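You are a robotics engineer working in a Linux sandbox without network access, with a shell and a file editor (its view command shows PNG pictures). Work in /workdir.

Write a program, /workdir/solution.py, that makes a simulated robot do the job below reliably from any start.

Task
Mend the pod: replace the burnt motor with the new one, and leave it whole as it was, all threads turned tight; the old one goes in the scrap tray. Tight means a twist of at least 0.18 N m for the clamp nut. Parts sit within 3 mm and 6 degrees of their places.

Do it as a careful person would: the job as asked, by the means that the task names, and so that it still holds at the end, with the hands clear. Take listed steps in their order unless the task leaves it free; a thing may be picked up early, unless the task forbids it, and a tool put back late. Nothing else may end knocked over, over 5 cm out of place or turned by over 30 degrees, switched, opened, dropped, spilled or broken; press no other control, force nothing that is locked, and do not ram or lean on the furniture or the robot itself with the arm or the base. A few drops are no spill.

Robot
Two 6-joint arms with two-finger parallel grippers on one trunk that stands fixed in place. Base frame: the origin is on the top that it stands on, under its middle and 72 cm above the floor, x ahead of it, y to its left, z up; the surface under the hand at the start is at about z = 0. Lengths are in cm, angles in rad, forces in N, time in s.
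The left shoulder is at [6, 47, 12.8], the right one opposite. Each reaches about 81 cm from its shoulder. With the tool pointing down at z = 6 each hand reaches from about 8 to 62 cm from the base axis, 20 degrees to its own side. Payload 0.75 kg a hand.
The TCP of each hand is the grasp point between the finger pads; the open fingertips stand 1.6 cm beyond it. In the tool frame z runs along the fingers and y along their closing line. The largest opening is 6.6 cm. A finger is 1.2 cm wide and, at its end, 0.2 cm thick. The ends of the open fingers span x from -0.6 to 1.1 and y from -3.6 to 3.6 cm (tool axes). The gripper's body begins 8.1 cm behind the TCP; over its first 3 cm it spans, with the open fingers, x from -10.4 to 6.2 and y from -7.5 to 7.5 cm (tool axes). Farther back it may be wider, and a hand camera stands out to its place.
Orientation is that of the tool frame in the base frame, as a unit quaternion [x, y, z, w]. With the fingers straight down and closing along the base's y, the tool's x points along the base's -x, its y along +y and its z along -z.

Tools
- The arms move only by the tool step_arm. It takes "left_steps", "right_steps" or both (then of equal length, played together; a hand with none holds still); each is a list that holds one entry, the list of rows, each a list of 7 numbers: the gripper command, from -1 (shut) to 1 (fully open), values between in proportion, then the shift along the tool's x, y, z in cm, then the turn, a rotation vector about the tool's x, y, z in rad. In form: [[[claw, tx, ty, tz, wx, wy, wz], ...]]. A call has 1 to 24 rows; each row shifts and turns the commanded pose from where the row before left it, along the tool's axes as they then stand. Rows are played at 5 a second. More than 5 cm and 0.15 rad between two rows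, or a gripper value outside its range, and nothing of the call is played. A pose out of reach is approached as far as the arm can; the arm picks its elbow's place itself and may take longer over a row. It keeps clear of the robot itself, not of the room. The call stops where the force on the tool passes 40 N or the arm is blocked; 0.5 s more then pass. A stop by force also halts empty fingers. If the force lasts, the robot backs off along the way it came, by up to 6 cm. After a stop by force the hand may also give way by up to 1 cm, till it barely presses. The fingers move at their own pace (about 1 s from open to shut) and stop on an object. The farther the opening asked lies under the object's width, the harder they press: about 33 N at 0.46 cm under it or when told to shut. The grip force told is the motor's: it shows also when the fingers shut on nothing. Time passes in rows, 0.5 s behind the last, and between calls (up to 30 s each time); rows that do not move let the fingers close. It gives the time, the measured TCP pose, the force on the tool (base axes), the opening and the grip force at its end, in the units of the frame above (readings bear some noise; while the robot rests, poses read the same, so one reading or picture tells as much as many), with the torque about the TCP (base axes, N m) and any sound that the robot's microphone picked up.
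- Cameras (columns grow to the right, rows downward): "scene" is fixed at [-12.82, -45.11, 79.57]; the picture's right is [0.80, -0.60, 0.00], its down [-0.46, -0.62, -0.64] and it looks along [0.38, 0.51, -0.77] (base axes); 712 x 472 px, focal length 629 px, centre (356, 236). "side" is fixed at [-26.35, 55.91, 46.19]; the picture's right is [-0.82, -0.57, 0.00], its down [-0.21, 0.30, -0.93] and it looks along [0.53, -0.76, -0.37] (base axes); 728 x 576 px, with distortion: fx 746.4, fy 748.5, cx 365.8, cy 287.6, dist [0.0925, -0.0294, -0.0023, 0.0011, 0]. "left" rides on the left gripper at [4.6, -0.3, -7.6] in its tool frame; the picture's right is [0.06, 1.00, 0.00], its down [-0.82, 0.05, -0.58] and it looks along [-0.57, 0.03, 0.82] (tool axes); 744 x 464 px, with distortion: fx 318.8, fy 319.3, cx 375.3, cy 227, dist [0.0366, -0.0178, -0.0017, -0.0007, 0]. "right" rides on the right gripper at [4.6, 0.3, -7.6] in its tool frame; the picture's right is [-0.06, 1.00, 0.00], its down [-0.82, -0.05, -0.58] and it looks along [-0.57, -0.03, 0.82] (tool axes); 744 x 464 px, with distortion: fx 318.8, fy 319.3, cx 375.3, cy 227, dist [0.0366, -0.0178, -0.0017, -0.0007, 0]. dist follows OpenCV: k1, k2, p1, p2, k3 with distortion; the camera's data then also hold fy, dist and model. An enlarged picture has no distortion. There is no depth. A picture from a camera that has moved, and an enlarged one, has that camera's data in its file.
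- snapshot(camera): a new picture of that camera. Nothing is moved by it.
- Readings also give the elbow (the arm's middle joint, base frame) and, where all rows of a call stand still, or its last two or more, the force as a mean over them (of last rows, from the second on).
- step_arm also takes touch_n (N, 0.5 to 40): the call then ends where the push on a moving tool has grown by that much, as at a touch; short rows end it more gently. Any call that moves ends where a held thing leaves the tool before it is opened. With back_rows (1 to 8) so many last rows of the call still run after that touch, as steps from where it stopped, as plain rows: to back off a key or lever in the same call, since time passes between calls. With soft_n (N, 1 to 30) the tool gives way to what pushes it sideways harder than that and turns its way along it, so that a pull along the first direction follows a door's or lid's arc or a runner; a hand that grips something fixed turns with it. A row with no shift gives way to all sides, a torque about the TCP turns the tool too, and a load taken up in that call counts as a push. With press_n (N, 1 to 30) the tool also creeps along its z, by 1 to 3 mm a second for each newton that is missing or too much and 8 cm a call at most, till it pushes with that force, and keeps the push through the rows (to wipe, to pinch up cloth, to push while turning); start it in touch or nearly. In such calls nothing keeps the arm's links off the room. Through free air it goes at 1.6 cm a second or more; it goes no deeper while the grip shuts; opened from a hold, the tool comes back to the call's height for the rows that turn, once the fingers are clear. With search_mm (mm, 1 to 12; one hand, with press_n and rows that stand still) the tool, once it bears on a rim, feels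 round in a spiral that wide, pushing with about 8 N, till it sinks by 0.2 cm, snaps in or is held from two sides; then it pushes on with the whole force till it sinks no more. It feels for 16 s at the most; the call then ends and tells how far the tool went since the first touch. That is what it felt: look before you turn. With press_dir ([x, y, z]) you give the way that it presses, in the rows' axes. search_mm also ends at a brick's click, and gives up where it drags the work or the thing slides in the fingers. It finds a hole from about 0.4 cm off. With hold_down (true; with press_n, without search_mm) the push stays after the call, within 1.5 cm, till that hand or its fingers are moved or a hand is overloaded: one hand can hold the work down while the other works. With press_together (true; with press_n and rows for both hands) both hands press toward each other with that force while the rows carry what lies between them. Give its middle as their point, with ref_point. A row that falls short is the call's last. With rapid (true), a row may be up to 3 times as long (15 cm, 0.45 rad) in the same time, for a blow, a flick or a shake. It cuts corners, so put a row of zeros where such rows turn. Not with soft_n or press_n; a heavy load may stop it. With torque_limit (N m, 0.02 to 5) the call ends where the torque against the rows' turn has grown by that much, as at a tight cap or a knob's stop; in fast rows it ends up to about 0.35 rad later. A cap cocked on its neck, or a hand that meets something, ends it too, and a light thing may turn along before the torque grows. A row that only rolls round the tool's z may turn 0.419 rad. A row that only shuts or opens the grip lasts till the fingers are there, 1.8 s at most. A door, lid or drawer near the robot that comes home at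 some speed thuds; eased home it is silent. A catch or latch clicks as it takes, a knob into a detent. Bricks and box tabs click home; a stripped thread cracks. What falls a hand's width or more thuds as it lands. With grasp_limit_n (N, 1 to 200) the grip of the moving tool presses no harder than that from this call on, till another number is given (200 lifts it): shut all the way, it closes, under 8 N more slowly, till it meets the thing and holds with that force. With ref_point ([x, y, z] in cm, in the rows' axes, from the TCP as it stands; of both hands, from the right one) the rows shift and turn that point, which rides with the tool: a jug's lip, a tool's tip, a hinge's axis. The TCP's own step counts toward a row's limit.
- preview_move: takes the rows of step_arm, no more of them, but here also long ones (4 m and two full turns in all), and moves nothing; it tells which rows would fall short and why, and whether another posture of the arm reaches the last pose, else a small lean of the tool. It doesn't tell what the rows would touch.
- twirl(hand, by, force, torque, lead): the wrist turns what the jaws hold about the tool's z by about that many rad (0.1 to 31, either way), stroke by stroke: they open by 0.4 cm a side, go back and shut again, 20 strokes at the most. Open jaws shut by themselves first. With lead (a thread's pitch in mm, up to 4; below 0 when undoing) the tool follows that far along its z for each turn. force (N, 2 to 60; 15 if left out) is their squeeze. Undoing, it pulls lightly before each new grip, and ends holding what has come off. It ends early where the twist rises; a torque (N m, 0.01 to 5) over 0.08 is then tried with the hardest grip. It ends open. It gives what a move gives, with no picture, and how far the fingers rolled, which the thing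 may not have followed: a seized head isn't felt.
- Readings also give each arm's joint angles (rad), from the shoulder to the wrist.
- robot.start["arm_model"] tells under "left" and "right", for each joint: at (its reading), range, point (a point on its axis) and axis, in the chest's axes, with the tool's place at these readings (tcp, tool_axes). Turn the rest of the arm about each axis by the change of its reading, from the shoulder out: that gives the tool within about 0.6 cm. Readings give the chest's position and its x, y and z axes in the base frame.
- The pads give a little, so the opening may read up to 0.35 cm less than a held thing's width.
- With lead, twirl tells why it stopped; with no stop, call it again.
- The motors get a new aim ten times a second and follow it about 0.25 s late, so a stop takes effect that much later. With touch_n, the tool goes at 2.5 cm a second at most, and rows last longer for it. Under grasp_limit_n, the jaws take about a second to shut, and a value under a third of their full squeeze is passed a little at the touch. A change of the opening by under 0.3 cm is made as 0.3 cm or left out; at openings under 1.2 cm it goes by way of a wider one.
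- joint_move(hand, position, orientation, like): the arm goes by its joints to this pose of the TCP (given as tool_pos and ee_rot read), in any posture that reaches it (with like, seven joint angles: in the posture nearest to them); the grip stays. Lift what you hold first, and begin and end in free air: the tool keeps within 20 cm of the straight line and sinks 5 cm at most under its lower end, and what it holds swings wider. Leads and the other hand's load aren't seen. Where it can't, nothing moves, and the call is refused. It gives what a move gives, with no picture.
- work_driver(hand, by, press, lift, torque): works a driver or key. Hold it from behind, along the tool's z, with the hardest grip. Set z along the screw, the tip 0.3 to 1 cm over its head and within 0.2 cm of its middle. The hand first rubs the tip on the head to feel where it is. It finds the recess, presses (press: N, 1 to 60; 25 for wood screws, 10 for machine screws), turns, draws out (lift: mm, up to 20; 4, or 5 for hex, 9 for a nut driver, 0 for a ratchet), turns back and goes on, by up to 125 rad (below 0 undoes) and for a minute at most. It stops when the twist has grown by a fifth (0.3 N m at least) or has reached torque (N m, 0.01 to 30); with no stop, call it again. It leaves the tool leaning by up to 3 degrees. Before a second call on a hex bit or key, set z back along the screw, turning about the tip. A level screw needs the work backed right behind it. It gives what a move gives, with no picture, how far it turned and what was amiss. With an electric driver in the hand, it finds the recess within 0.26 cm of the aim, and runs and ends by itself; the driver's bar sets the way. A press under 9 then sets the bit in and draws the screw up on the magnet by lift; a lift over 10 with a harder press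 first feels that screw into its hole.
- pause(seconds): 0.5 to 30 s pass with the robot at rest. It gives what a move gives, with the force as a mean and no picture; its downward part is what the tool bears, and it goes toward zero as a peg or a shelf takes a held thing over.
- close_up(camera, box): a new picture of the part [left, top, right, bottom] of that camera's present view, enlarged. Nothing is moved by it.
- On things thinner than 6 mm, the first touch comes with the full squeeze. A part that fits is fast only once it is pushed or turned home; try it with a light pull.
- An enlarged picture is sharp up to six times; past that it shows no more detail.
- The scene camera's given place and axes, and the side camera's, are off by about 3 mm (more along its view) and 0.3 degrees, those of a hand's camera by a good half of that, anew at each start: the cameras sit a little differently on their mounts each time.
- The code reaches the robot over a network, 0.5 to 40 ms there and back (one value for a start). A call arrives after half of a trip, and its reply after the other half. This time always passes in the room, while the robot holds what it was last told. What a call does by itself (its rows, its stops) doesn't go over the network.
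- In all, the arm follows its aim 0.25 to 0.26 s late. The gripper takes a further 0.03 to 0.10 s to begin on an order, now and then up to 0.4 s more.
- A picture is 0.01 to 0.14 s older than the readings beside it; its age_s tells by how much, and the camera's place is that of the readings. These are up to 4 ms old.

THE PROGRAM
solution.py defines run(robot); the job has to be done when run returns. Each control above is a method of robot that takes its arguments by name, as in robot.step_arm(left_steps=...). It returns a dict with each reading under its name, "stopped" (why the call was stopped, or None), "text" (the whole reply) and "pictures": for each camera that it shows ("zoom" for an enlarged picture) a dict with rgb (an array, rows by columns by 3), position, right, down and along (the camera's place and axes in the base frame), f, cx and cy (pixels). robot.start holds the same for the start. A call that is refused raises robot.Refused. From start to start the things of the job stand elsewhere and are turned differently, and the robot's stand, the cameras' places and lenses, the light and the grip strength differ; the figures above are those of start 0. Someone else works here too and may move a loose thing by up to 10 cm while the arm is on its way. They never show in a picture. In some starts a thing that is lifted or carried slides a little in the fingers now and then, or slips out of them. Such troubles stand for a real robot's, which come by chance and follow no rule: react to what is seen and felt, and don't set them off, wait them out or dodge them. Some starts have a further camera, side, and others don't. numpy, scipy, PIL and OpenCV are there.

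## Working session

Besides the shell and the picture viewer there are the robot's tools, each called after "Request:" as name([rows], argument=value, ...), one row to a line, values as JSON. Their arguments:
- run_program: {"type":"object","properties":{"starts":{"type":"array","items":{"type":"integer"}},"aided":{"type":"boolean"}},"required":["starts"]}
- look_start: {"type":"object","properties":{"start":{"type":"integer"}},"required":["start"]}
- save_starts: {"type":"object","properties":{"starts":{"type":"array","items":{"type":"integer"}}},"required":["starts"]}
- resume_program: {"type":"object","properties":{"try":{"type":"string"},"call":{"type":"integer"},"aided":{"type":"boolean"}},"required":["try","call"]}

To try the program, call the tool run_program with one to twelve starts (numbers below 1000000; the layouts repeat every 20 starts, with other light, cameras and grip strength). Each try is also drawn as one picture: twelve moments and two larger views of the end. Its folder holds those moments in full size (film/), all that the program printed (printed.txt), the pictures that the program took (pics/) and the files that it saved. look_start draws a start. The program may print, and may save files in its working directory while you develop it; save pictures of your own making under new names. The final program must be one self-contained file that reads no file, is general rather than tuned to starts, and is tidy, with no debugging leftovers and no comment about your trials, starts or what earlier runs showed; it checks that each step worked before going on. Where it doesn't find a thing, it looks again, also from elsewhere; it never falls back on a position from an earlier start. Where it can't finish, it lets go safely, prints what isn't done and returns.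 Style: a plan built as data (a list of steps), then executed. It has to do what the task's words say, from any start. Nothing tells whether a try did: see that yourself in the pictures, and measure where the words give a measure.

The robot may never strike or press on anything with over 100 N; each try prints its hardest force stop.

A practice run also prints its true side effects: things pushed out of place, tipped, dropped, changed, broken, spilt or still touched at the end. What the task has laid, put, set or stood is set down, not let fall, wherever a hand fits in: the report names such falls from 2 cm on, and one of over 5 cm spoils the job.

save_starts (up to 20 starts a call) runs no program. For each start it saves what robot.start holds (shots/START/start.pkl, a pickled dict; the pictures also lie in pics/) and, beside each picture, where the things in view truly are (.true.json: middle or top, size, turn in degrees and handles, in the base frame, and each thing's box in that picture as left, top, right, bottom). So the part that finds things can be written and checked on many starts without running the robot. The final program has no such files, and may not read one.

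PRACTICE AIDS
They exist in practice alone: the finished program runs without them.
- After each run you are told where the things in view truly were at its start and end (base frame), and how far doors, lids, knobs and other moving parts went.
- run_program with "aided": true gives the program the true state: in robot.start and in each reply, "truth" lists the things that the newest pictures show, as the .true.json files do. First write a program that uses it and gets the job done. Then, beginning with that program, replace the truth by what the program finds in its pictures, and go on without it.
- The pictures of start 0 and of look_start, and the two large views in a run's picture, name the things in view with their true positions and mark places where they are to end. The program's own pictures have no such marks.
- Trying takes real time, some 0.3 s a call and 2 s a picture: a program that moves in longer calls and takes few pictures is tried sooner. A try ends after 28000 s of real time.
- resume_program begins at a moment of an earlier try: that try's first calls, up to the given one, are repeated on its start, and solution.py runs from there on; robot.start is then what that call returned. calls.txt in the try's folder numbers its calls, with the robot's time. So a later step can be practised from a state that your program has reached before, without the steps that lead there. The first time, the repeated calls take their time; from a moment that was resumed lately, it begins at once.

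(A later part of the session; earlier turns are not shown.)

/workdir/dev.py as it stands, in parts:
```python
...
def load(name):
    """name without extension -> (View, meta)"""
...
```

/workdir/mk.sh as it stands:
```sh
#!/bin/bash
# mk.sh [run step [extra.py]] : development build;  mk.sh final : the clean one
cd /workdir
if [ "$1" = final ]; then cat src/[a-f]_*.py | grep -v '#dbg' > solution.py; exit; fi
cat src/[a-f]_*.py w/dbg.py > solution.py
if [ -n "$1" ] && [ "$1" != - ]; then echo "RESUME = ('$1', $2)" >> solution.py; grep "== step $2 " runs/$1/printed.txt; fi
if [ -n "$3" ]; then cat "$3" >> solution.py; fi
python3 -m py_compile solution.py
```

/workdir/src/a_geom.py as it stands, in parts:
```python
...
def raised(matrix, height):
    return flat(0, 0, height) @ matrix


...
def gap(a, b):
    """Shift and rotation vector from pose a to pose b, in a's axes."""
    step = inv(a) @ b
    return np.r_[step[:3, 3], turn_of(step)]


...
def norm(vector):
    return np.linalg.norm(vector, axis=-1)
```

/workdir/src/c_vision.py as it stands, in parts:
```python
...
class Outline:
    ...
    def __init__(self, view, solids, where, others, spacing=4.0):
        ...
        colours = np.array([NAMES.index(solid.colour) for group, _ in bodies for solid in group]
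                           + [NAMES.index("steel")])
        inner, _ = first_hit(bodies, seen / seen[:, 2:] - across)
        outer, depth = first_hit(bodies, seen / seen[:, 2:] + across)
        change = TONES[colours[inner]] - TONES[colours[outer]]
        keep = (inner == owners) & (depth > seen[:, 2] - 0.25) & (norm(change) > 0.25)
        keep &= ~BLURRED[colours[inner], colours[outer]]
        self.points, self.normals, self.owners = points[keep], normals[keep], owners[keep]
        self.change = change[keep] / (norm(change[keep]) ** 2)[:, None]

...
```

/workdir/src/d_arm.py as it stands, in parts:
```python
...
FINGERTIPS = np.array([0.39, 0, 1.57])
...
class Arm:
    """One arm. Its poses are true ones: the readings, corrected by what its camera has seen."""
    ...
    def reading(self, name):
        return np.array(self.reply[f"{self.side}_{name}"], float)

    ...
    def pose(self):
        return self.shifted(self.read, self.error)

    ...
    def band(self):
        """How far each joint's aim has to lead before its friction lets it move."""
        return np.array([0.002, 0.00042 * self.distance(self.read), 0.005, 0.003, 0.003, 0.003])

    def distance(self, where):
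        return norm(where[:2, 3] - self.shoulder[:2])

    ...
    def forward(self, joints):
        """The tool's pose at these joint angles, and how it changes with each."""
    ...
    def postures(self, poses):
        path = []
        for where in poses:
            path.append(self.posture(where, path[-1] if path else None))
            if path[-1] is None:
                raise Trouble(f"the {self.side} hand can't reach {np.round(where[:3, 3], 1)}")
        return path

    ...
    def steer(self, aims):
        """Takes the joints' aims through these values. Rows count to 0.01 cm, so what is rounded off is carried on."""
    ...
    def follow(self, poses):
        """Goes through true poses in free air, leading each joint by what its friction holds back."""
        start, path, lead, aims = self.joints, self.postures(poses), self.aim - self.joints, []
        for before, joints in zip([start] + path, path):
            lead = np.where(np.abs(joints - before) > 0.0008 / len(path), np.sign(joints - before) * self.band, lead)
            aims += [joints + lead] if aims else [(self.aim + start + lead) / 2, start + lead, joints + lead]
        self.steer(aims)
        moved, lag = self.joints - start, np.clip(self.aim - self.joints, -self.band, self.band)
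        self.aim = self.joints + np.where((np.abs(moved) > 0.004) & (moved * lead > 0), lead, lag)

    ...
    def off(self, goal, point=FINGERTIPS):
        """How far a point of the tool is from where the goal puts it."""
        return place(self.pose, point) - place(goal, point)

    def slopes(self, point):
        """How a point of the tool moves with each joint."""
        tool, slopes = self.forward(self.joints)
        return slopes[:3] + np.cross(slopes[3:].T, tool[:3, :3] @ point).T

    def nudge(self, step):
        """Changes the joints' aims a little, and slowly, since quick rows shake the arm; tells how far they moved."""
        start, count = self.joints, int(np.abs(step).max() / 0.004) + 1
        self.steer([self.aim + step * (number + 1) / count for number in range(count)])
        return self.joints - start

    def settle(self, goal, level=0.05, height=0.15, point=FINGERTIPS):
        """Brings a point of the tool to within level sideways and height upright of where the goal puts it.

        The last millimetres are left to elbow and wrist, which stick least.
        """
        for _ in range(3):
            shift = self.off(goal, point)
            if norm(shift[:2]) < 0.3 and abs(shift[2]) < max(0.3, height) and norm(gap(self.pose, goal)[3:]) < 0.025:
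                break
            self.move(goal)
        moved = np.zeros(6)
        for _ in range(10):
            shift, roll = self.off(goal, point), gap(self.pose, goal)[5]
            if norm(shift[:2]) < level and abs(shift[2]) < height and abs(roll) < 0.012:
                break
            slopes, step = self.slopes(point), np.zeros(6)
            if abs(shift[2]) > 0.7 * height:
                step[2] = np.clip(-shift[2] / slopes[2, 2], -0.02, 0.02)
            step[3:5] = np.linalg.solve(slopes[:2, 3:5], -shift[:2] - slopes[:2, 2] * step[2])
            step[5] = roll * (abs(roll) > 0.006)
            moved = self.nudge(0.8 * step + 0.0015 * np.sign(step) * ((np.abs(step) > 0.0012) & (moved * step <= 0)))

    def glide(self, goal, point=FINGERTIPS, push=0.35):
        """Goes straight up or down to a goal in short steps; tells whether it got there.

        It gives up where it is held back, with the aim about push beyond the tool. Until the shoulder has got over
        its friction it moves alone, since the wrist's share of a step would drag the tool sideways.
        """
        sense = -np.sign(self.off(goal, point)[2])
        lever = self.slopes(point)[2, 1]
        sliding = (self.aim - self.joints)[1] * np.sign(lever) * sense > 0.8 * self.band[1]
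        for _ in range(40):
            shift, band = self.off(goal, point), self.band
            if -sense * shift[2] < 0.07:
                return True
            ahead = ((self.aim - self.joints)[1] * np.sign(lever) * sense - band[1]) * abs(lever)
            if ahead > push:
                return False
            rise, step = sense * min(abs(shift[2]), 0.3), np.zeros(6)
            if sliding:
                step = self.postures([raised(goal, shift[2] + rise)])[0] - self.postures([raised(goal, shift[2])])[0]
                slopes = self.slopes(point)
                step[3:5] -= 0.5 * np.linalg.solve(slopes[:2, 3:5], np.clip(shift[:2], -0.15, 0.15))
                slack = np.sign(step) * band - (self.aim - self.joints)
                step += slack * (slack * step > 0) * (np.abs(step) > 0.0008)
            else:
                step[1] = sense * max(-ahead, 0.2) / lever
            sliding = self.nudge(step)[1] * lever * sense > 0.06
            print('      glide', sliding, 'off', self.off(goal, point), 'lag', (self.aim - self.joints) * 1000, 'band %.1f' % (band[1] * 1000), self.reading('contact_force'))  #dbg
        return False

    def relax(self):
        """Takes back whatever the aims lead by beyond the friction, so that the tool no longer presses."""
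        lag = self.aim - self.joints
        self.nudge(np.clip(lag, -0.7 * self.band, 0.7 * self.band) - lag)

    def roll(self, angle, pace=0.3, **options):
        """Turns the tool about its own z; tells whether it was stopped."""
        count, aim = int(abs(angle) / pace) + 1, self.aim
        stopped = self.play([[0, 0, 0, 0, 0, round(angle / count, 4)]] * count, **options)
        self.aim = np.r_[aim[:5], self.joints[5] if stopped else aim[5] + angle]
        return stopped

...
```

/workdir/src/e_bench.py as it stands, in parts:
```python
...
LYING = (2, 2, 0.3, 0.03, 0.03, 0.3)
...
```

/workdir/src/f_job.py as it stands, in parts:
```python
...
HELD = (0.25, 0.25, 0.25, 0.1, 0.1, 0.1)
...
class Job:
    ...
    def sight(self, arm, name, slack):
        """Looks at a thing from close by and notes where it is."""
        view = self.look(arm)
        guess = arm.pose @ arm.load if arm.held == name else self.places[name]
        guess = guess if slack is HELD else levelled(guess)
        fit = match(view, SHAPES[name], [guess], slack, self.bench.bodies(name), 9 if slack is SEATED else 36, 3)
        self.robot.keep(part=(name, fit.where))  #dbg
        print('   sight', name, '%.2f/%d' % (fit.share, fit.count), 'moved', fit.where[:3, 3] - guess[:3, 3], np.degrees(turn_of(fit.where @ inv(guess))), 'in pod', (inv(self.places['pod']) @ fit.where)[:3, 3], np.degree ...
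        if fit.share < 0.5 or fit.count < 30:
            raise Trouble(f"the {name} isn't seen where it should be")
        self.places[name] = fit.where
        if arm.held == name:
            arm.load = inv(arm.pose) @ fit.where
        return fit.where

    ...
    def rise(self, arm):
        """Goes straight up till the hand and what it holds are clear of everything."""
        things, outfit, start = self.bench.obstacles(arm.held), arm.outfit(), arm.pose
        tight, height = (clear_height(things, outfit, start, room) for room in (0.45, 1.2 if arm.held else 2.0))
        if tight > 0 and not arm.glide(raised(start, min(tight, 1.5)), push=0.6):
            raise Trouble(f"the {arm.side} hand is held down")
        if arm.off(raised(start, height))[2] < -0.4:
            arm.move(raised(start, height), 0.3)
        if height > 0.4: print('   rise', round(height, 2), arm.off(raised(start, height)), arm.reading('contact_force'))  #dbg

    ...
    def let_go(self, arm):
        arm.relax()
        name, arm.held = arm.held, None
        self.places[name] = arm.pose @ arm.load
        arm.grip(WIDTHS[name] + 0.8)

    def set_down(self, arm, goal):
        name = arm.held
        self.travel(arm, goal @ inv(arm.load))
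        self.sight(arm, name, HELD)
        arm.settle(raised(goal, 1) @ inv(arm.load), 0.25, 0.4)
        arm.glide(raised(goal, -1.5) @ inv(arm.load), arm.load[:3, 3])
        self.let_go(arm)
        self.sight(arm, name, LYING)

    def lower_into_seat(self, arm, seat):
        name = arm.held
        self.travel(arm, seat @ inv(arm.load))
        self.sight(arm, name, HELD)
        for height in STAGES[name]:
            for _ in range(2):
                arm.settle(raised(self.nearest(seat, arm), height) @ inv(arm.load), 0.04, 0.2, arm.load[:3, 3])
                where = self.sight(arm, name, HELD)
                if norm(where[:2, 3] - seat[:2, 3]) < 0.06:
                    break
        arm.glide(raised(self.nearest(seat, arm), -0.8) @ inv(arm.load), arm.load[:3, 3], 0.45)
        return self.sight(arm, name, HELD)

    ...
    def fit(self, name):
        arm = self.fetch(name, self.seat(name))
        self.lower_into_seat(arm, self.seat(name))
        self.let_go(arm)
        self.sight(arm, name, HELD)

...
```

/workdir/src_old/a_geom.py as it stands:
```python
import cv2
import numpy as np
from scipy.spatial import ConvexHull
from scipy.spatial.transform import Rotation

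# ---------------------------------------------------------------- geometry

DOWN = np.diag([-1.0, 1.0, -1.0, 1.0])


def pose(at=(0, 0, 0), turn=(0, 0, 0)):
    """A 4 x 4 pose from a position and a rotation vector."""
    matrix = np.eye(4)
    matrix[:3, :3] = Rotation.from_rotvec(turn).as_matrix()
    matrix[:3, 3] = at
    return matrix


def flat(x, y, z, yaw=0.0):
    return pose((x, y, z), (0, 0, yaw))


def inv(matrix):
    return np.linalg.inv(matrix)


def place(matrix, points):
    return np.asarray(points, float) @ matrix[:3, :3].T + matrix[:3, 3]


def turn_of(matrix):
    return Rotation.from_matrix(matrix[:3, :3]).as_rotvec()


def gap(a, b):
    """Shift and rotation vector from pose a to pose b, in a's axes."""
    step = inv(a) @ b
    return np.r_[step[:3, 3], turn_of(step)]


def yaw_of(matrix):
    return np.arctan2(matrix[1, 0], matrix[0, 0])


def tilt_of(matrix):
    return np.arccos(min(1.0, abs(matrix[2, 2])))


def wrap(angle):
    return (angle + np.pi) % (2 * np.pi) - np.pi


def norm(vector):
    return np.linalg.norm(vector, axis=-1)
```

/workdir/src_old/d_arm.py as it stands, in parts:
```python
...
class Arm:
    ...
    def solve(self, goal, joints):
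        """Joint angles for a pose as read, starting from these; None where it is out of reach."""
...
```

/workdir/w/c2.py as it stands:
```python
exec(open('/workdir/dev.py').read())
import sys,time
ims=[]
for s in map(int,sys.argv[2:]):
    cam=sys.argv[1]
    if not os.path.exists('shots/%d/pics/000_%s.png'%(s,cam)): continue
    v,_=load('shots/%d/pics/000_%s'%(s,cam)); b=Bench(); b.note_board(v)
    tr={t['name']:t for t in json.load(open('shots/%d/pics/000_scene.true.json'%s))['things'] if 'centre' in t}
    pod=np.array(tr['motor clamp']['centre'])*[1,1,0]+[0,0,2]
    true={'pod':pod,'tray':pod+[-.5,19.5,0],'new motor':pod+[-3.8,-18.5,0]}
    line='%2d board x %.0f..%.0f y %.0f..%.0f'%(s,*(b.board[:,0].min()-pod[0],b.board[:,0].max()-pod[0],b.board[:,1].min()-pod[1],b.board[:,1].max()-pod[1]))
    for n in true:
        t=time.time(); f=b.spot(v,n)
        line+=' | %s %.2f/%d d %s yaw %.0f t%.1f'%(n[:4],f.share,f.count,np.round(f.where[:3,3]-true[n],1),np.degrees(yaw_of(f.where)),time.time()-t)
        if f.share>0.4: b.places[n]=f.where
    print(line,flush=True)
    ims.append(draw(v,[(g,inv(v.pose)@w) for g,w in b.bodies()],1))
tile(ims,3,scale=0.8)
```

Request:
resume_program(try="016_start0", call=156, aided=true)

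```text
start 0: the program ran to its end; ended at 397 s after 95 calls; force stops 0; side effects: none; picture: runs/017_start0/film.png
truly, at the start (base frame, cm): new motor middle [19.9, -24.5, 3.1], turned 0.0 degrees; motor clamp middle [23.7, -6.0, 6.3], turned -90.0 degrees; clamp nut middle [26.5, -6.0, 6.9], turned -90.0 degrees; burnt motor middle [23.7, -6.6, 4.5], turned -90.0 degrees; scrap tray top [23.2, 13.5, 2.4], turned -90.0 degrees; scrap tray middle [23.2, 13.5, 3.2], turned -90.0 degrees; drive pod base middle [25.7, -5.9, 5.4], turned -90.0 degrees; teal work board middle [27.7, -6.0, 1.5], turned -90.0 degrees; pod leaflet middle [54.4, -6.0, 13.3], turned -90.0 degrees
truly, at the end (base frame, cm): new motor middle [19.9, -24.5, 3.1], turned 0.0 degrees; motor clamp middle [33.5, -16.4, 2.7], turned -90.0 degrees; clamp nut middle [34.4, -9.9, 2.8], turned -93.0 degrees; burnt motor middle [23.7, -6.5, 4.5], turned -90.0 degrees; scrap tray top [23.2, 13.5, 2.4], turned -90.0 degrees; drive pod base middle [25.7, -5.8, 5.4], turned -90.0 degrees; teal work board middle [27.7, -6.0, 1.5], turned -90.0 degrees; scrap tray middle [23.2, 13.5, 3.2], turned -90.0 degrees; pod leaflet middle [54.4, -6.0, 13.3], turned -90.0 degrees
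 0.01  0.42 -0.54  0.05  2.1  -0.31]
 [-0.07 -0.06 -0.19  0.   -1.67 -1.4   0.05  2.05 -0.32]
 [-0.05  0.07 -0.29 -0.    0.29 -0.34  2.05 -5.97  1.68]
 [-0.07  0.01 -0.25 -0.01 -0.8  -0.21  0.05  3.99 -0.31]]
   travel off [-0.09 -0.03  0.51]
lean 1 step [ 0.    3.    6.38  1.01 -9.26 -1.74]
[[-0.04 -0.06 -0.4  -0.01 -0.27  3.78  1.17 -3.62  1.6 ]
 [-0.07 -0.1  -0.32 -0.01 -1.41 -1.06 -0.86  2.35  1.63]
 [-0.06 -0.06 -0.19  0.02 -0.49  0.03  0.12  1.34  1.66]
 [-0.08 -0.11 -0.33 -0.01 -2.55  4.1  -0.89 -3.67  0.65]
 [-0.07 -0.09 -0.29 -0.    1.33 -3.77  1.08  2.32 -0.33]
 [-0.06 -0.11 -0.29 -0.01  0.26  0.31 -0.94 -0.7   1.68]
 [-0.08 -0.12 -0.39 -0.   -0.83  4.42  1.04 -2.71 -0.3 ]
 [-0.07 -0.09 -0.28 -0.01  2.06 -3.46 -1.    2.28 -0.27]
 [-0.06 -0.02 -0.19 -0.    1.   -4.38  0.99  3.26  1.74]]
lean 2 step [-0.    3.    6.38  0.94 -9.27 -1.62]
[[ 0.02  0.02 -0.27  0.    2.71 -5.2  -0.8   4.39  1.53]
 [-0.02 -0.07 -0.35  2.   -2.38  2.92 -0.81  0.36  1.53]
 [ 0.03 -0.01 -0.19 -0.02  1.53 -2.99 -0.82  1.36  1.52]
 [ 0.06  0.04 -0.3  -0.    0.48 -1.93 -0.84  0.35  1.54]
 [ 0.03  0.   -0.39 -0.    1.39  2.17 -0.85 -1.67 -0.45]
 [-0.01 -0.07 -0.28 -0.   -2.73  2.32  1.13  1.31 -0.44]
 [-0.03 -0.08 -0.29 -0.01 -0.81  1.4   0.11 -1.69 -1.42]
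 [ 0.05 -0.03 -0.29 -0.    2.09 -2.48 -0.92  0.29 -0.39]
 [ 0.04  0.02 -0.32  0.    2.   -3.38  1.06  1.27 -0.38]]
lean 6 step [-0.01  3.01  6.38  1.03 -9.26 -1.76]
[[ 0.03 -0.09 -0.45 -1.01  0.67  3.84 -0.85 -1.63 -1.38]
 [ 0.09 -0.04 -0.14  0.01 -0.45 -4.02 -0.88  2.35  1.65]
 [ 0.04 -0.1  -0.35  0.   -2.48  2.02 -0.89 -0.65 -0.35]
 [ 0.09 -0.01 -0.17 -0.    1.4  -4.85  0.09  2.33  1.65]
 [ 0.09 -0.02 -0.4  -0.01  2.35  1.22  1.08 -2.68 -2.34]
 [ 0.1  -0.02 -0.28  0.   -0.75  0.34 -0.96  0.29  1.71]
 [ 0.07 -0.03 -0.39  0.    2.16  0.43  1.02  0.28 -1.28]
 [ 0.07 -0.04 -0.2  -0.01 -2.95  0.56 -1.    0.26 -0.27]
 [ 0.08 -0.04 -0.34  0.01 -0.01  0.62  0.97 -2.74  1.76]]
lean 15 step [ 0.01  3.02  6.34  1.   -9.24 -1.71]
[[-0.05  0.02 -0.44  0.01  2.72 -0.2  -0.84 -0.64  1.61]
 [-0.03 -0.01 -0.29 -0.   -0.4  -0.05 -0.85  2.34 -0.39]
 [-0.08 -0.05 -0.36 -0.   -1.49  4.05  1.14 -4.67  0.61]
 [-0.01  0.03 -0.27 -0.02  4.4  -5.82 -0.9   3.31 -0.37]
 [-0.04 -0.02 -0.32 -0.01 -2.66  4.25 -0.91 -0.7   1.64]
 [-0.03  0.01 -0.22 -0.   -0.76 -1.65  0.07 -1.71 -0.34]
 [-0.11 -0.05 -0.53  1.    2.14  4.48  1.04 -0.73 -1.32]
 [-0.04  0.   -0.09 -0.   -0.99 -5.38 -0.99  2.25  1.71]
 [-0.1   0.02 -0.27 -0.01 -1.02  0.66  1.    0.24 -2.29]]
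```

```bash
cd /workdir && head -48 runs/017_start0/printed.txt | cut -c1-150; grep -A1 step_arm runs/017_start0/calls.log | grep -o "q\[.*\] stop" | sed -n 35,46p
```

```text
      glide True off [-0.29 -0.16 -1.05] lag [  1.4 -15.5  -6.5  -0.9  -0.1   4.1] band 17.5 [ 2.4  4.3 -0.7]
      glide True off [-0.34 -0.3  -0.86] lag [  1.42 -17.28  -8.26  -3.16  -3.25   5.7 ] band 17.4 [-0.5 -0.2 -2. ]
      glide True off [-0.36 -0.29 -0.41] lag [  1.41 -13.17 -11.06  -3.43  -0.26   5.31] band 17.3 [ 1.1  1.7 -2.2]
      glide True off [-0.29 -0.33  0.01] lag [  1.41 -12.04 -15.09  -0.7    1.85   7.94] band 17.3 [ 0.7  0.2 -2.4]
   rise 2.68 [-0.26 -0.2  -0.13] [ 0.7 -0.8 -2.5]
   travel off [ 0.39 -0.12 -0.4 ]
vert 1 step [-0.01  1.88  7.1  -0.06 -8.96  0.36]
[[ 0.02 -0.01 -0.23  0.01  0.88 -1.24  0.04 -1.66 -0.37]
 [ 0.04  0.   -0.16  0.01 -1.22 -3.09  0.04  2.29 -0.36]
 [ 0.05  0.05 -0.29 -0.    0.71 -0.99  0.04  2.25 -0.37]
 [ 0.04  0.09 -0.36  0.    0.66 -0.91  0.05 -2.77 -0.37]
 [ 0.03  0.   -0.31  0.   -0.47  3.29  0.05  0.16 -0.37]
 [ 0.07  0.   -0.2  -2.   -1.58 -2.55  0.05  2.1  -0.37]
 [ 0.1   0.01 -0.31 -0.    0.35 -0.44  0.06  0.07 -0.37]
 [ 0.03 -0.06 -0.44  0.    0.28  6.67  0.06 -3.97 -0.36]
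 [ 0.05 -0.07 -0.26  0.01 -1.88 -0.1   0.06 -0.04 -0.36]]
vert 2 step [ 0.    1.79  7.24 -0.05 -9.01  0.29]
[[-0.09  0.01 -0.38  1.99 -1.03  3.61 -0.97 -2.6   2.71]
 [-0.09  0.04 -0.24 -0.    0.85 -3.2   0.03  2.33 -0.29]
 [-0.12  0.03 -0.3  -0.    0.77  0.92  0.03  0.29 -0.29]
 [-0.13 -0.01 -0.48 -0.    0.68  6.06  0.04 -5.76 -0.29]
 [-0.1   0.03 -0.08 -0.   -1.48 -5.71  0.04  5.17 -0.29]
 [-0.12 -0.02 -0.37 -0.   -0.52  0.36  0.04  0.14  1.71]
 [-0.1   0.07 -0.25 -0.01  0.37 -1.47  0.04 -0.91 -0.29]
 [-0.1   0.09 -0.33  0.    3.3  -2.38  0.05  2.06 -0.28]
 [-0.15 -0.02 -0.47 -0.   -1.79  8.76  0.05 -4.99  1.71]]
vert 6 step [ 0.01  1.82  7.19 -0.05 -8.99  0.3 ]
[[ 0.15 -0.02 -0.35 -1.01  3.01 -3.45  0.03  1.42 -2.3 ]
 [ 0.11 -0.08 -0.53 -0.01 -0.08  5.68  0.03 -4.63 -0.3 ]
 [ 0.15 -0.06 -0.1  -2.01 -1.27 -4.01  0.03  5.26 -0.3 ]
 [ 0.14 -0.05 -0.3  -0.01  0.7   1.02  0.03 -0.75 -0.29]
 [ 0.2   0.04 -0.32 -0.01  3.6  -4.82  0.04 -1.8  -0.29]
 [ 0.19  0.01 -0.31 -0.01  0.51 -0.68  0.04  2.15 -0.3 ]
 [ 0.18 -0.04 -0.32 -0.01 -1.59  1.47  0.04  2.1  -0.29]
 [ 0.14 -0.1  -0.37 -0.01 -1.68  6.6   0.04 -4.95 -0.3 ]
 [ 0.14 -0.08 -0.27 -0.01  0.18 -0.19  0.05  0.99 -0.3 ]]
vert 15 step [ 0.01  1.8   7.21 -0.05 -8.99  0.31]
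[[-0.01  0.04 -0.29  0.01  2.99 -1.41  0.03  1.4   1.68]
 [-0.03  0.03 -0.37  0.01  0.9  -0.27  0.03 -1.65 -0.32]
 [-0.06 -0.02 -0.37  0.   -0.24 -1.06  0.04  2.27 -0.32]
 [-0.05 -0.01 -0.37 -0.    0.67  3.09  0.04 -2.78 -0.33]
 [-0.06 -0.05 -0.34 -0.   -1.46  2.28  0.04 -1.84 -0.33]
 [-0.08 -0.08 -0.25  0.01  0.42 -0.54  0.05  2.1  -0.31]
 [-0.07 -0.06 -0.19  0.   -1.67 -1.4   0.05  2.05 -0.32]
 [-0.05  0.07 -0.29 -0.    0.29 -0.34  2.05 -5.97  1.68]
 [-0.07  0.01 -0.25 -0.01 -0.8  -0.21  0.05  3.99 -0.31]]
   travel off [-0.09 -0.03  0.51]
lean 1 step [ 0.    3.    6.38  1.01 -9.26 -1.74]
q[1.145, 0.443, 0.0, 1.26, -0.031, 1.431, 1.136] stop
q[1.145, 0.445, 0.0, 1.267, -0.031, 1.424, 1.136] stop
q[1.145, 0.445, 0.0, 1.276, -0.031, 1.417, 1.136] stop
q[1.145, 0.445, 0.0, 1.29, -0.031, 1.403, 1.136] stop
q[1.145, 0.447, 0.0, 1.297, -0.031, 1.395, 1.136] stop
q[1.147, 0.429, 0.0, 1.197, -0.04, 1.508, 1.145] stop
q[1.155, 0.436, 0.0, 1.222, -0.035, 1.478, 1.15] stop
q[1.155, 0.44, 0.0, 1.229, -0.035, 1.47, 1.152] stop
q[1.155, 0.442, 0.0, 1.237, -0.035, 1.459, 1.152] stop
q[1.155, 0.443, 0.0, 1.244, -0.035, 1.452, 1.152] stop
q[1.155, 0.445, 0.0, 1.255, -0.035, 1.44, 1.152] stop
q[1.155, 0.445, 0.0, 1.265, -0.035, 1.429, 1.152] stop
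```

```bash
cd /workdir && sed -n '/^148 /,/^156 /p' runs/016_start0/calls.log | cut -c1-220; head -10 runs/017_start0/calls.log | cut -c1-220;  sed -n '/^157 /,/^158 /p' runs/016_start0/calls.log | cut -c1-220
```

```text
148 step_arm {'right_steps': '5 rows g-1.00 sum [-0.15 -0.1  -0.97 -0.01 -0.04 -0.01]'}
      t214.4 p[34.13, -15.79, 5.22] F[3.4, 2.9, -1.9] T[-0.07, 0.06, -0.03] w1.89 g33.3 q[0.852, 0.319, 0.0, 1.745, -0.035, 1.051, 0.866] stop=None []
149 step_arm {'right_steps': '9 rows g-1.00 sum [ 0.24 -0.2   1.48  0.03  0.02 -0.  ]'}
      t216.8 p[34.05, -15.99, 4.98] F[0.9, 1.1, 0.5] T[-0.09, 0.12, 0.0] w1.89 g33.5 q[0.852, 0.319, 0.0, 1.754, -0.038, 1.045, 0.866] stop=None []
150 step_arm {'right_steps': '2 rows g-1.00 sum [ 0.03 -0.03  0.2   0.    0.   -0.  ]'}
      t217.7 p[33.98, -16.07, 4.73] F[-0.9, -1.8, 0.1] T[0.05, 0.01, 0.02] w1.89 g32.8 q[0.852, 0.325, 0.0, 1.756, -0.038, 1.047, 0.866] stop=None []
151 step_arm {'right_steps': '5 rows g-1.00 sum [ 0.19 -0.16  0.63  0.    0.    0.  ]'}
      t219.2 p[33.93, -16.11, 4.26] F[0.5, 0.4, 1.7] T[-0.08, 0.07, 0.01] w1.89 g33.3 q[0.852, 0.33, 0.0, 1.766, -0.038, 1.031, 0.866] stop=None []
152 step_arm {'right_steps': '5 rows g-1.00 sum [ 0.05 -0.04  0.46 -0.   -0.   -0.  ]'}
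      t220.8 p[33.94, -16.1, 4.21] F[0.3, -0.4, 15.0] T[-0.17, 0.3, -0.02] w1.89 g33.1 q[0.852, 0.33, 0.0, 1.768, -0.038, 1.026, 0.866] stop=None []
153 step_arm {'right_steps': '2 rows g-1.00 sum [ 0.04 -0.03  0.2   0.    0.   -0.  ]'}
      t221.7 p[33.94, -16.09, 4.21] F[-1.3, -2.7, 17.6] T[-0.19, 0.3, 0.01] w1.89 g33.2 q[0.852, 0.328, 0.0, 1.77, -0.04, 1.025, 0.866] stop=None []
154 step_arm {'right_steps': '5 rows g-1.00 sum [-0.07  0.   -0.73 -0.01 -0.01 -0.  ]'}
      t223.2 p[33.94, -16.09, 4.21] F[1.7, 2.6, 6.9] T[-0.05, 0.09, -0.13] w1.89 g32.7 q[0.852, 0.328, 0.0, 1.77, -0.04, 1.023, 0.864] stop=None []
155 step_arm {'right_steps': '2 rows g-0.15 sum [0. 0. 0. 0. 0. 0.]', 'grasp_limit_n': 200}
      t224.8 p[33.94, -16.1, 4.23] F[-1.7, -0.5, -0.5] T[0.07, -0.09, 0.04] w2.78 g0.0 q[0.852, 0.328, 0.0, 1.77, -0.04, 1.025, 0.864] stop=None []
156 snapshot {'camera': 'right'}
157 step_arm {'right_steps': '8 rows g-0.15 sum [-0.21  0.18 -1.23 -0.02 -0.02  0.  ]'}
      t227.0 p[33.66, -16.26, 4.08] F[2.4, 4.3, -0.7] T[-0.1, 0.05, -0.02] w2.78 g0.2 q[0.852, 0.326, 0.0, 1.78, -0.037, 1.023, 0.864] stop=None []
158 step_arm {'right_steps': '2 rows g-0.15 sum [-0.05  0.03 -0.38 -0.   -0.   -0.  ]'}
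      t227.9 p[33.61, -16.39, 4.27] F[-0.5, -0.2, -2.0] T[0.08, -0.11, 0.03] w2.78 g0.1 q[0.852, 0.321, 0.0, 1.778, -0.035, 1.033, 0.862] stop=None []
159 step_arm {'right_steps': '3 rows g-0.15 sum [ 0.   -0.03 -0.3   0.    0.   -0.  ]'}
      t229.0 p[33.59, -16.38, 4.72] F[1.1, 1.7, -2.2] T[0.06, -0.09, 0.02] w2.78 g0.1 q[0.852, 0.312, 0.0, 1.777, -0.035, 1.04, 0.862] stop=None []
160 step_arm {'right_steps': '3 rows g-0.15 sum [-0.07  0.04 -0.47 -0.   -0.   -0.  ]'}
      t230.1 p[33.65, -16.43, 5.14] F[0.7, 0.2, -2.4] T[-0.01, 0.0, 0.01] w2.78 g0.1 q[0.852, 0.302, 0.0, 1.777, -0.038, 1.045, 0.859] stop=None []
161 step_arm {'right_steps': '9 rows g-0.15 sum [-0.08  0.11 -1.72  0.    0.01  0.01]'}
      t232.5 p[33.69, -16.29, 6.78] F[0.7, -0.8, -2.5] T[0.08, -0.09, 0.03] w2.78 g0.1 q[0.852, 0.284, 0.0, 1.742, -0.035, 1.101, 0.857] stop=None []
157 step_arm {'right_steps': '2 rows g0.09 sum [0. 0. 0. 0. 0. 0.]', 'grasp_limit_n': 200}
      t226.6 p[33.94, -16.1, 4.23] F[-1.1, -1.4, -0.7] T[0.06, -0.04, 0.02] w3.58 g0.0 q[0.852, 0.328, 0.0, 1.77, -0.04, 1.025, 0.864] stop=None []
158 step_arm {'right_steps': '11 rows g0.09 sum [-0.42  0.31 -4.04 -0.03 -0.02 -0.01]'}
```

```bash
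cd /workdir && cat w/e11.py w/an5.py w/an6.py; python3 w/an6.py 2>&1 | head -70
```

```text
START = 0
def run(robot):
    robot = Spy(robot); rng = np.random.default_rng(1); out = []
    x = Ex(robot); a = x.arm
    cmd = a.read.copy(); play = a.play
    def tracked(rows, **kw):
        nonlocal cmd
        for r in rows: cmd = cmd @ pose(r[:3], r[3:])
        play(rows, **kw)
        out.append(dict(cmd=cmd.copy(), read=a.read.copy(), q=a.joints.copy(), F=a.reading('contact_force'), T=a.reading('wrist_torque'), n=len(rows), t=a.reply['time_s']))
    a.play = tracked
    x.other.move(flat(25, 30, 28) @ DOWN)
    for centre in (flat(26, -8, 16) @ DOWN, flat(20, -25, 13, 1.5) @ DOWN):
        a.move(centre); q0 = a.solve(cmd, a.joints); q = q0.copy()
        for k in range(110):
            s = [0.004, 0.012, 0.03][k // 8 % 3]
            new = q0 + (q - q0) * 0.8 + rng.normal(size=6) * s * np.array([.5, 1, .7, .7, .7, .7])
            n = [2, 6, 12][k % 3]
            qs = [q + (new - q) * i / n for i in range(n + 1)]
            rows = [gap(a.forward(u)[0], a.forward(v)[0]) for u, v in zip(qs, qs[1:])]
            a.play(rows + [np.zeros(6)] * (3 if k % 2 else 0)); q = new
    _pickle.dump(out, open('arm.pkl', 'wb'))
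exec(open('dev.py').read()); exec(open('src/d_arm.py').read())
class R: pass
st=0
r=R(); r.start=pickle.load(open('shots/%d/start.pkl'%st,'rb')); a=Arm(r,'right')
out=pickle.load(open('runs/014_start%d/arm.pkl'%st,'rb'))
L,T,Q,QC,n=pickle.load(open('w/arm%d.pkl'%st,'rb'))
calls=[]
for k in range(1,111):
    m=[2,6,12][(k-1)%3]; qs=[QC[k-1]+(QC[k]-QC[k-1])*i/m for i in range(m+1)]
    calls.append([gap(a.forward(u)[0],a.forward(v)[0]) for u,v in zip(qs,qs[1:])])
def test(name,f):
    cmd=out[0]['cmd'].copy(); LL=[]
    for k,rows in enumerate(calls):
        for row in rows: cmd=f(cmd,row)
        LL.append((a.solve(cmd,Q[k+1])-Q[k+1])*1e3)
    LL=np.array(LL); print(name,'sd',LL.std(0).round(1),'first',LL[:8].mean(0).round(1),'last',LL[-30:].mean(0).round(1))
test('plain',lambda c,r:c@pose(r[:3],r[3:]))
test('turn first',lambda c,r:c@pose(turn=r[3:])@pose(r[:3]))
for p,q in ((2,3),(1,3),(2,2),(3,3),(3,4),(2,4)):
    test('round %d %d'%(p,q),lambda c,r:c@pose(r[:3].round(p),r[3:].round(q)))
im=np.full((1200,1700,3),255,np.uint8)
for st,col in ((0,(0,0,255)),(1,(255,0,0))):
    L=pickle.load(open('w/arm%d.pkl'%st,'rb'))[0]
    for j in range(6):
        y0=100+200*j; cv2.line(im,(0,y0),(1700,y0),(200,200,200))
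        pts=np.c_[np.arange(len(L))*7.5,y0-L[:,j]*3].astype(np.int32); cv2.polylines(im,[pts],False,col,1,cv2.LINE_AA)
cv2.imwrite('w/t.png',im)
exec(open('dev.py').read()); exec(open('src/d_arm.py').read())
class R: pass
np.set_printoptions(precision=2,suppress=True,linewidth=220)
im=np.full((1200,1700,3),255,np.uint8)
for st in (0,1):
  r=R(); r.start=pickle.load(open('shots/%d/start.pkl'%st,'rb')); a=Arm(r,'right')
  out=pickle.load(open('runs/014_start%d/arm.pkl'%st,'rb'))
  L,T,Q,QC,n=pickle.load(open('w/arm%d.pkl'%st,'rb'))
  for b,(k0,k1) in enumerate(((1,111),(112,222))):
    cmd=out[k0-1]['cmd'].copy(); LL=[]; C=[]
    for k in range(k0,k1):
        m=[2,6,12][(k-k0)%3]; qs=[QC[k-1]+(QC[k]-QC[k-1])*i/m for i in range(m+1)]
        for u,v in zip(qs,qs[1:]):
            row=gap(a.forward(u)[0],a.forward(v)[0]); cmd=cmd@pose(row[:3].round(2),row[3:].round(4))
        C.append(a.solve(cmd,Q[k])); LL.append((C[-1]-Q[k])*1e3)
    LL=np.array(LL); C=np.array(C); dq=np.diff(Q[k0-1:k1],axis=0)*1e3; m=np.array([[2,6,12][i%3] for i in range(110)]); still=np.arange(110)%2
    print('start',st,'block',b,'sd',LL.std(0))
    for j in range(6):
        up,dn=dq[:,j]>6,dq[:,j]<-6
        print('  j',j,'up %.1f+-%.1f dn %.1f+-%.1f band %.1f'%(LL[up,j].mean(),LL[up,j].std(),LL[dn,j].mean(),LL[dn,j].std(),(LL[up,j].mean()-LL[dn,j].mean())/2), 'resid by rows',[np.round(np.std(np.r_[LL[up&(m==mm),j]-LL[up,j].mean(),LL[dn&(m==mm),j]-LL[dn,j].mean()]),1) for mm in (2,6,12)],'still',[np.round(np.mean(np.r_[LL[up&(still==mm),j]-LL[up,j].mean(),-LL[dn&(still==mm),j]+LL[dn,j].mean()]),1) for mm in (0,1)])
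        x0=200+400*(2*st+b); y0=100+200*j
        for d,l in zip(dq[:,j],LL[:,j]-LL[:,j].mean()): cv2.circle(im,(int(x0+np.clip(d,-45,45)*4),int(y0-l*(4 if j==1 else 8))),2,(0,0,0),-1)
    W=np.array([np.r_[o['F'],o['T']] for o in out[k0:k1]])
    for j in range(6):
        A=np.c_[W,np.ones(len(W))]; c=np.linalg.lstsq(A,LL[:,j],rcond=None)[0]; print('     lag from wrench',j,c,'res %.1f'%(LL[:,j]-A@c).std())
cv2.imwrite('w/t.png',im)
Traceback (most recent call last):
  File "/workdir/w/an6.py", line 15, in <module>
    C.append(a.solve(cmd,Q[k])); LL.append((C[-1]-Q[k])*1e3)
             ^^^^^^^
AttributeError: 'Arm' object has no attribute 'solve'. Did you mean: 'move'?
```

```bash
cd /workdir && cat > w/an7.py <<'E'
exec(open('src_old/a_geom.py').read()); exec(open('src_old/d_arm.py').read())
import pickle
class R: pass
np.set_printoptions(precision=2,suppress=True,linewidth=220)
for st in (0,1):
  r=R(); r.start=pickle.load(open('shots/%d/start.pkl'%st,'rb')); a=Arm(r,'right')
  out=pickle.load(open('runs/014_start%d/arm.pkl'%st,'rb'))
  L,T,Q,QC,n=pickle.load(open('w/arm%d.pkl'%st,'rb'))
  for b,(k0,k1) in enumerate(((1,111),(112,222))):
    cmd=out[k0-1]['cmd'].copy(); LL=[]; C=[]
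    for k in range(k0,k1):
        m=[2,6,12][(k-k0)%3]; qs=[QC[k-1]+(QC[k]-QC[k-1])*i/m for i in range(m+1)]
        for u,v in zip(qs,qs[1:]):
            row=gap(a.forward(u)[0],a.forward(v)[0]); cmd=cmd@pose(row[:3].round(2),row[3:].round(4))
        C.append(a.solve(cmd,Q[k])); LL.append((C[-1]-Q[k])*1e3)
    LL=np.array(LL); C=np.array(C); dq=np.diff(Q[k0-1:k1],axis=0)*1e3; dc=np.diff(np.r_[C[:1],C],axis=0)*1e3
    print('start',st,'block',b,Q[k0], 'mean lag',LL.mean(0))
    for j in range(6):
        ok=np.abs(dq[:,j])>3; o=[i for i in range(6) if i!=j]
        A=np.c_[np.sign(dq[:,j]),LL[:,o],np.ones(len(LL))][ok]; c=np.linalg.lstsq(A,LL[ok,j],rcond=None)[0]
        A0=A[:,[0,-1]]; c0=np.linalg.lstsq(A0,LL[ok,j],rcond=None)[0]
        print('  j',j,'band %.1f'%c[0],'others',np.insert(c[1:-1],j,np.nan),'res %.1f'%(LL[ok,j]-A@c).std(),'| alone band %.1f res %.1f'%(c0[0],(LL[ok,j]-A0@c0).std()))
    if st==0 and b==0:
        for k in range(1,50): print(dc[k][[1,2,4]],dq[k][[1,2,4]],(LL[k]-LL.mean(0))[[1,2,4]])
E
python3 w/an7.py
```

```text
start 0 block 0 [ 1.09  0.29  1.41 -0.    1.44  1.1 ] mean lag [-1.81 -9.02  2.97  8.33 -2.73 -3.78]
  j 0 band 2.7 others [  nan  0.02 -0.   -0.28 -0.06  0.01] res 1.6 | alone band 2.5 res 2.0
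  j 1 band 15.7 others [-0.2    nan -0.08 -0.15  0.4   0.15] res 3.0 | alone band 15.8 res 3.7
  j 2 band 4.4 others [-0.26 -0.05   nan -0.32 -0.54 -0.21] res 3.1 | alone band 3.5 res 4.1
  j 3 band 1.0 others [-0.44 -0.08 -0.08   nan  0.02 -0.23] res 2.8 | alone band 1.6 res 3.4
  j 4 band 2.3 others [ 0.03  0.02 -0.16 -0.02   nan  0.27] res 3.9 | alone band 2.1 res 4.2
  j 5 band 1.8 others [ 0.11 -0.02 -0.08 -0.33  0.02   nan] res 3.0 | alone band 1.7 res 3.4
[ 2.04  1.02 -0.91] [-0.12  6.24 -7.02] [15.43 -2.89  7.2 ]
[-3.51  1.15 -1.91] [ 1.28 -0.53  6.41] [10.64 -1.2  -1.12]
[-2.03  0.31  3.32] [ 0.31 -0.45  0.15] [ 8.31 -0.44  2.05]
[-8.49  0.45 -0.54] [-0.59  1.92  2.25] [ 0.41 -1.91 -0.74]
[-4.99  3.29 -2.08] [-0.75 -0.59 -1.33] [-3.83  1.97 -1.49]
[-4.59  0.73 -4.72] [ 1.23 -1.84 -2.08] [-9.65  4.54 -4.13]
[-1.03 -0.5   0.45] [-1.32  1.28 -4.42] [-9.36  2.76  0.74]
[13.72  3.99  5.31] [0.46 8.87 4.97] [ 3.9  -2.12  1.08]
[-12.8    7.41 -11.77] [ -2.01   4.93 -11.85] [-6.89  0.36  1.16]
[ 5.18 -9.69  2.97] [-0.28 -1.25 -0.29] [-1.42 -8.08  4.41]
[ 9.46 -9.98  8.1 ] [ -0.5  -14.11  11.9 ] [ 8.54 -3.96  0.61]
[ 8.71  4.59 -4.4 ] [ 2.51 -0.37 -2.11] [14.75  1.   -1.68]
[ -6.88   8.2  -14.97] [ 1.44  4.25 -8.33] [ 6.43  4.95 -8.32]
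[ 5.89 -4.77  6.88] [ 0.55  2.89 -6.14] [11.77 -2.71  4.7 ]
[0.75 0.9  9.45] [ 0.38 -0.88 12.14] [12.14 -0.93  2.01]
[ -2.05 -27.1  -15.76] [  0.21 -24.43  -5.31] [ 9.87 -3.6  -8.44]
[ 18.65  32.7  -17.58] [ 16.02  19.43 -19.99] [12.51  9.67 -6.03]
[ -9.04 -14.     1.18] [-1.12  1.7  -2.61] [ 4.59 -6.03 -2.25]
[ -3.21 -13.18 -15.67] [  0.24 -16.9   -8.56] [ 1.14 -2.31 -9.36]
[-49.39 -46.56  62.78] [-25.57 -45.64  56.7 ] [-22.68  -3.23  -3.28]
[ 24.26  -2.67 -11.45] [ -0.48  -1.27 -11.4 ] [ 2.06 -4.63 -3.33]
[ 9.29 12.12 -8.03] [-0.24  2.45 -5.79] [11.59  5.04 -5.58]
[-34.17  -8.68  -2.61] [-0.83 -3.67 -3.37] [-21.75   0.03  -4.81]
[ 4.79 14.27  1.18] [-0.97  5.71 -3.85] [-15.99   8.59   0.21]
[ 2.71 10.01 -1.31] [-0.99 19.58 -5.15] [-12.29  -0.98   4.06]
[4.9  4.78 2.7 ] [-0.5   4.17  2.55] [-6.89 -0.36  4.21]
[ 5.21 10.43  5.76] [-0.41  9.25  4.55] [-1.27  0.82  5.42]
[ 1.26  8.24 -1.74] [-0.33  7.38 -0.79] [0.32 1.68 4.46]
[3.62 6.74 0.36] [-0.72  6.91  3.62] [4.66 1.51 1.21]
[2.08 2.29 1.11] [ 0.54 -0.12  0.48] [6.21 3.92 1.84]
[ 1.04  0.51 -3.14] [ 1.08 -0.28  1.88] [ 6.16  4.7  -3.19]
[-31.72   2.54  10.89] [-6.15  1.61 10.81] [-19.42   5.63  -3.11]
[ -5.9   18.84 -11.53] [ -4.92  16.61 -10.82] [-20.39   7.86  -3.81]
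[  7.68 -11.16  -8.02] [-1.17  1.15 -5.36] [-11.55  -4.45  -6.47]
[-0.4   0.45 -0.74] [-1.82 -2.61 -6.24] [-10.13  -1.39  -0.98]
[ 4.32 -0.95 -1.01] [ 0.81 -1.93  1.96] [-6.62 -0.42 -3.95]
[ 2.91 -2.29 -8.92] [-1.16 -1.59 -1.73] [ -2.55  -1.12 -11.15]
[-3.99  6.07  0.15] [ 1.51 -0.41 -5.5 ] [-8.05  5.36 -5.49]
[  9.19 -10.47  -2.53] [-1.15  0.83 -5.91] [ 2.28 -5.94 -2.11]
[-0.89  7.61 42.32] [-0.92  0.59 34.76] [2.31 1.07 5.44]
[ 21.64  -3.96 -11.76] [13.61 -4.57  0.84] [10.34  1.68 -7.16]
[-22.51  17.16 -20.3 ] [ -0.25   8.23 -23.29] [-11.92  10.6   -4.17]
[ -2.44 -18.33 -35.46] [  0.09  -3.95 -31.69] [-14.46  -3.78  -7.95]
[-36.1    2.52  29.27] [-29.73  -1.21  18.41] [-20.83  -0.04   2.92]
[ 21.85 -48.49 -11.96] [ -1.09 -41.12  -3.32] [ 2.11 -7.41 -5.73]
[  6.18 -25.3   24.19] [ -0.33 -26.24  15.48] [ 8.62 -6.47  2.97]
[18.79  3.72  1.79] [15.07 -3.26  2.56] [12.33  0.51  2.2 ]
[ 1.49 14.86  0.57] [3.39 6.39 2.4 ] [10.43  8.98  0.38]
[ 2.71 12.02  5.51] [-1.11 18.43  1.08] [14.25  2.57  4.8 ]
start 0 block 1 [ 0.99 -0.29  2.19  0.01  1.21 -0.52] mean lag [-15.48  23.33 -23.64   7.81   1.68 -20.04]
  j 0 band 1.5 others [  nan  0.02 -0.04 -0.4  -0.09  0.23] res 1.7 | alone band 1.3 res 2.7
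  j 1 band 10.2 others [0.06  nan 0.02 0.19 0.2  0.04] res 2.7 | alone band 10.4 res 2.8
  j 2 band 5.7 others [-0.12 -0.06   nan  0.06 -0.32  0.16] res 2.0 | alone band 5.7 res 2.7
  j 3 band 0.8 others [-0.47  0.03 -0.05   nan -0.1  -0.15] res 2.2 | alone band 1.0 res 3.0
  j 4 band 2.1 others [-0.07  0.14 -0.26 -0.21   nan -0.06] res 3.0 | alone band 2.4 res 3.6
  j 5 band 2.1 others [ 0.59 -0.03 -0.08 -0.56  0.02   nan] res 3.4 | alone band 2.2 res 4.8
start 1 block 0 [ 1.1   0.29  1.42 -0.    1.44  1.1 ] mean lag [-3.36 -7.23  1.09  8.45 -1.95 -5.  ]
  j 0 band 2.2 others [  nan  0.01 -0.08 -0.34 -0.04  0.04] res 1.4 | alone band 1.9 res 2.1
  j 1 band 18.4 others [ 0.79   nan -0.27  0.71  1.07  0.93] res 6.4 | alone band 17.4 res 8.0
  j 2 band 5.0 others [-0.21 -0.04   nan -0.05 -0.53 -0.29] res 2.5 | alone band 4.1 res 3.4
  j 3 band 1.3 others [-0.6  -0.02  0.04   nan -0.03 -0.29] res 2.7 | alone band 1.6 res 3.3
  j 4 band 1.0 others [-0.21  0.05 -0.05 -0.13   nan  0.03] res 4.1 | alone band 1.0 res 4.2
  j 5 band 1.6 others [-0.02  0.01 -0.13 -0.46 -0.05   nan] res 2.5 | alone band 1.6 res 3.2
start 1 block 1 [ 0.98 -0.28  2.18 -0.    1.22 -0.52] mean lag [-15.    21.85 -23.49   6.97   2.05 -17.35]
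  j 0 band 0.9 others [  nan  0.02 -0.01 -0.21  0.03  0.1 ] res 1.7 | alone band 0.9 res 1.9
  j 1 band 13.5 others [-0.2    nan -0.16  0.01  0.23 -0.1 ] res 2.4 | alone band 13.9 res 3.0
  j 2 band 6.4 others [ 0.05 -0.06   nan  0.02 -0.39  0.06] res 1.7 | alone band 6.4 res 2.6
  j 3 band 1.1 others [-0.64  0.02 -0.16   nan -0.1  -0.19] res 2.1 | alone band 1.2 res 2.7
  j 4 band 1.9 others [ 0.62  0.07 -0.12  0.22   nan -0.02] res 3.3 | alone band 2.1 res 3.8
  j 5 band 2.1 others [ 0.32  0.01 -0.01 -0.61  0.05   nan] res 3.2 | alone band 2.1 res 4.0
```

```bash
cd /workdir && python3 - <<'E'
s=open('src/d_arm.py').read()
a=s.index('    def glide(self'); b=s.index('    def roll(self')
s=s[:a]+'''    def glide(self, goal, point=FINGERTIPS, push=8):
        """Goes straight up or down to a goal in short steps; tells whether it got there.

        It gives up where it is held back with a force of push, and then takes that push back.
        """
        height = self.off(goal, point)[2]
        sense, count = -np.sign(height), int(abs(height) / 0.25) + 1
        first, last = self.postures([raised(goal, height), raised(goal, height + sense * 0.25 * count)])
        step, forces = (last - first) / count, []
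        lead = np.where(np.abs(last - first) > 0.2 * self.band, np.sign(step) * self.band, self.aim - self.joints)
        self.steer([self.aim + (self.joints + lead - self.aim) * share for share in (0.33, 0.67)] + [self.joints + lead])
        for _ in range(count + 4):
            shift, planned = self.off(goal, point), min(0.25, abs(height))
            behind = sense * (height - shift[2])
            forces.append(-sense * self.reading("contact_force")[2])
            print('      glide off', shift, 'behind %.2f' % behind, 'lag', (self.aim - self.joints) * 1000, self.reading('contact_force'))  #dbg
            if behind > 0.8 or (behind > 0 and forces[-1] > max(push, np.median(forces[:2]) + push - 4)):
                self.nudge(-step * behind / 0.25)
                return False
            if -sense * shift[2] < 0.08:
                return True
            planned, fix = min(0.25, -sense * shift[2]), np.zeros(6)
            if norm(shift[:2]) > 0.1 and forces[-1] < 6:
                fix[3:5] = -0.5 * np.linalg.solve(self.slopes(point)[:2, 3:5], np.clip(shift[:2], -0.2, 0.2))
            self.nudge(step * planned / 0.25 + fix)
            height += sense * planned
        return False

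'''+s[b:]
s=s.replace("shift, planned = self.off(goal, point), min(0.25, abs(height))","shift = self.off(goal, point)")
s=s.replace("lead = np.where(np.abs(joints - before) > 0.0008 / len(path), np.sign(joints - before) * self.band, lead)","lead = np.where(np.abs(joints - before) > 0.2 * self.band / len(path), np.sign(joints - before) * self.band, lead)")
s=s.replace("0.00042 * self.distance(self.read), 0.005,","0.0004 * self.distance(self.read), 0.006,")
open('src/d_arm.py','w').write(s)

s=open('src/c_vision.py').read()
s=s.replace('''        self.change = change[keep] / (norm(change[keep]) ** 2)[:, None]''','''        size = norm(change[keep])[:, None]
        self.change = change[keep] / size / np.minimum(size, 0.9)''')
open('src/c_vision.py','w').write(s)

s=open('src/f_job.py').read()
s=s.replace("        arm.relax()\n","")
s=s.replace("arm.glide(raised(start, min(tight, 1.5)), push=0.6)","arm.glide(raised(start, min(tight, 1.5)), push=14)")
s=s.replace("arm.load[:3, 3], 0.45)","arm.load[:3, 3], 14)")
s=s.replace('''        if fit.share < 0.5 or fit.count < 30:
''','''        if fit.share < 0.5 or fit.count < 30:
            if slack is HELD:
                return guess
''')
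s=s.replace('''        self.let_go(arm)
        self.sight(arm, name, LYING)''','''        self.let_go(arm)
        self.sight(arm, name, HELD)''')
open('src/f_job.py','w').write(s)
E
./mk.sh 016_start0 3;  python3 w/c2.py scene 0 1 2 6 11 14 15 16 18
```

```text
== step 3 lay the burnt motor in the scrap tray (call 156, 225 s, real 155 s)
 0 board x -12..20 y -31..30 | pod 0.82/252 d [-0.3 -0.2 -0. ] yaw 0 t0.8 | tray 1.00/72 d [-0.3 -0.2 -0.1] yaw 0 t0.3 | new  0.65/40 d [-0.2 -0.2  0. ] yaw 90 t0.5
 1 board x -12..20 y -30..31 | pod 0.85/231 d [-0.1  0.6 -0. ] yaw -0 t0.7 | tray 0.89/88 d [-0.   0.7 -0. ] yaw -0 t0.2 | new  0.34/14 d [ 1.7 11.9  0. ] yaw -100 t0.3
 2 board x -12..20 y -29..31 | pod 0.83/122 d [0.2 0.6 0. ] yaw -0 t0.7 | tray 0.93/64 d [ 0.4  0.5 -0. ] yaw 0 t0.3 | new  0.00/0 d [-48.6  85.6  99.7] yaw -145 t0.0
 6 board x -12..20 y -31..30 | pod 0.87/166 d [ 0.2 -0.4  0.2] yaw -0 t0.6 | tray 0.92/48 d [ 0.4 -0.3 -0. ] yaw 4 t0.2 | new  0.55/12 d [ 0.5 11.9 -0. ] yaw 33 t0.2
11 board x -11..21 y -30..31 | pod 0.80/177 d [0.8 0.3 0. ] yaw -0 t0.6 | tray 0.97/60 d [ 0.9  0.6 -0. ] yaw -0 t0.2 | new  0.33/11 d [ 2.1 11.  -0. ] yaw 92 t0.3
14 board x -12..20 y -31..30 | pod 0.84/264 d [ 0.1 -0.6  0. ] yaw -0 t0.8 | tray 0.93/81 d [ 0.2 -0.5 -0.1] yaw 180 t0.3 | new  0.36/18 d [-0.5 15.8  0. ] yaw 178 t0.3
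15 board x -12..20 y -30..31 | pod 0.89/251 d [-0.2  0.4  0. ] yaw -0 t0.7 | tray 0.99/128 d [ 0.   0.7 -0.1] yaw -0 t0.3 | new  0.30/13 d [ 3.  26.4 -0. ] yaw -85 t0.2
16 board x -13..19 y -31..30 | pod 0.84/186 d [-1.  -0.3  0. ] yaw -0 t0.6 | tray 0.72/73 d [-0.8 -0.5 -0.1] yaw -0 t0.2 | new  0.00/0 d [-39.2  74.9 111.7] yaw -147 t0.0
18 board x -12..20 y -29..31 | pod 0.84/202 d [ 0.2  0.5 -0.1] yaw 0 t0.8 | tray 0.52/93 d [ 0.1  0.4 -0.1] yaw -180 t0.3 | new  0.29/14 d [ 0.7 42.4 -0. ] yaw 130 t0.3
```

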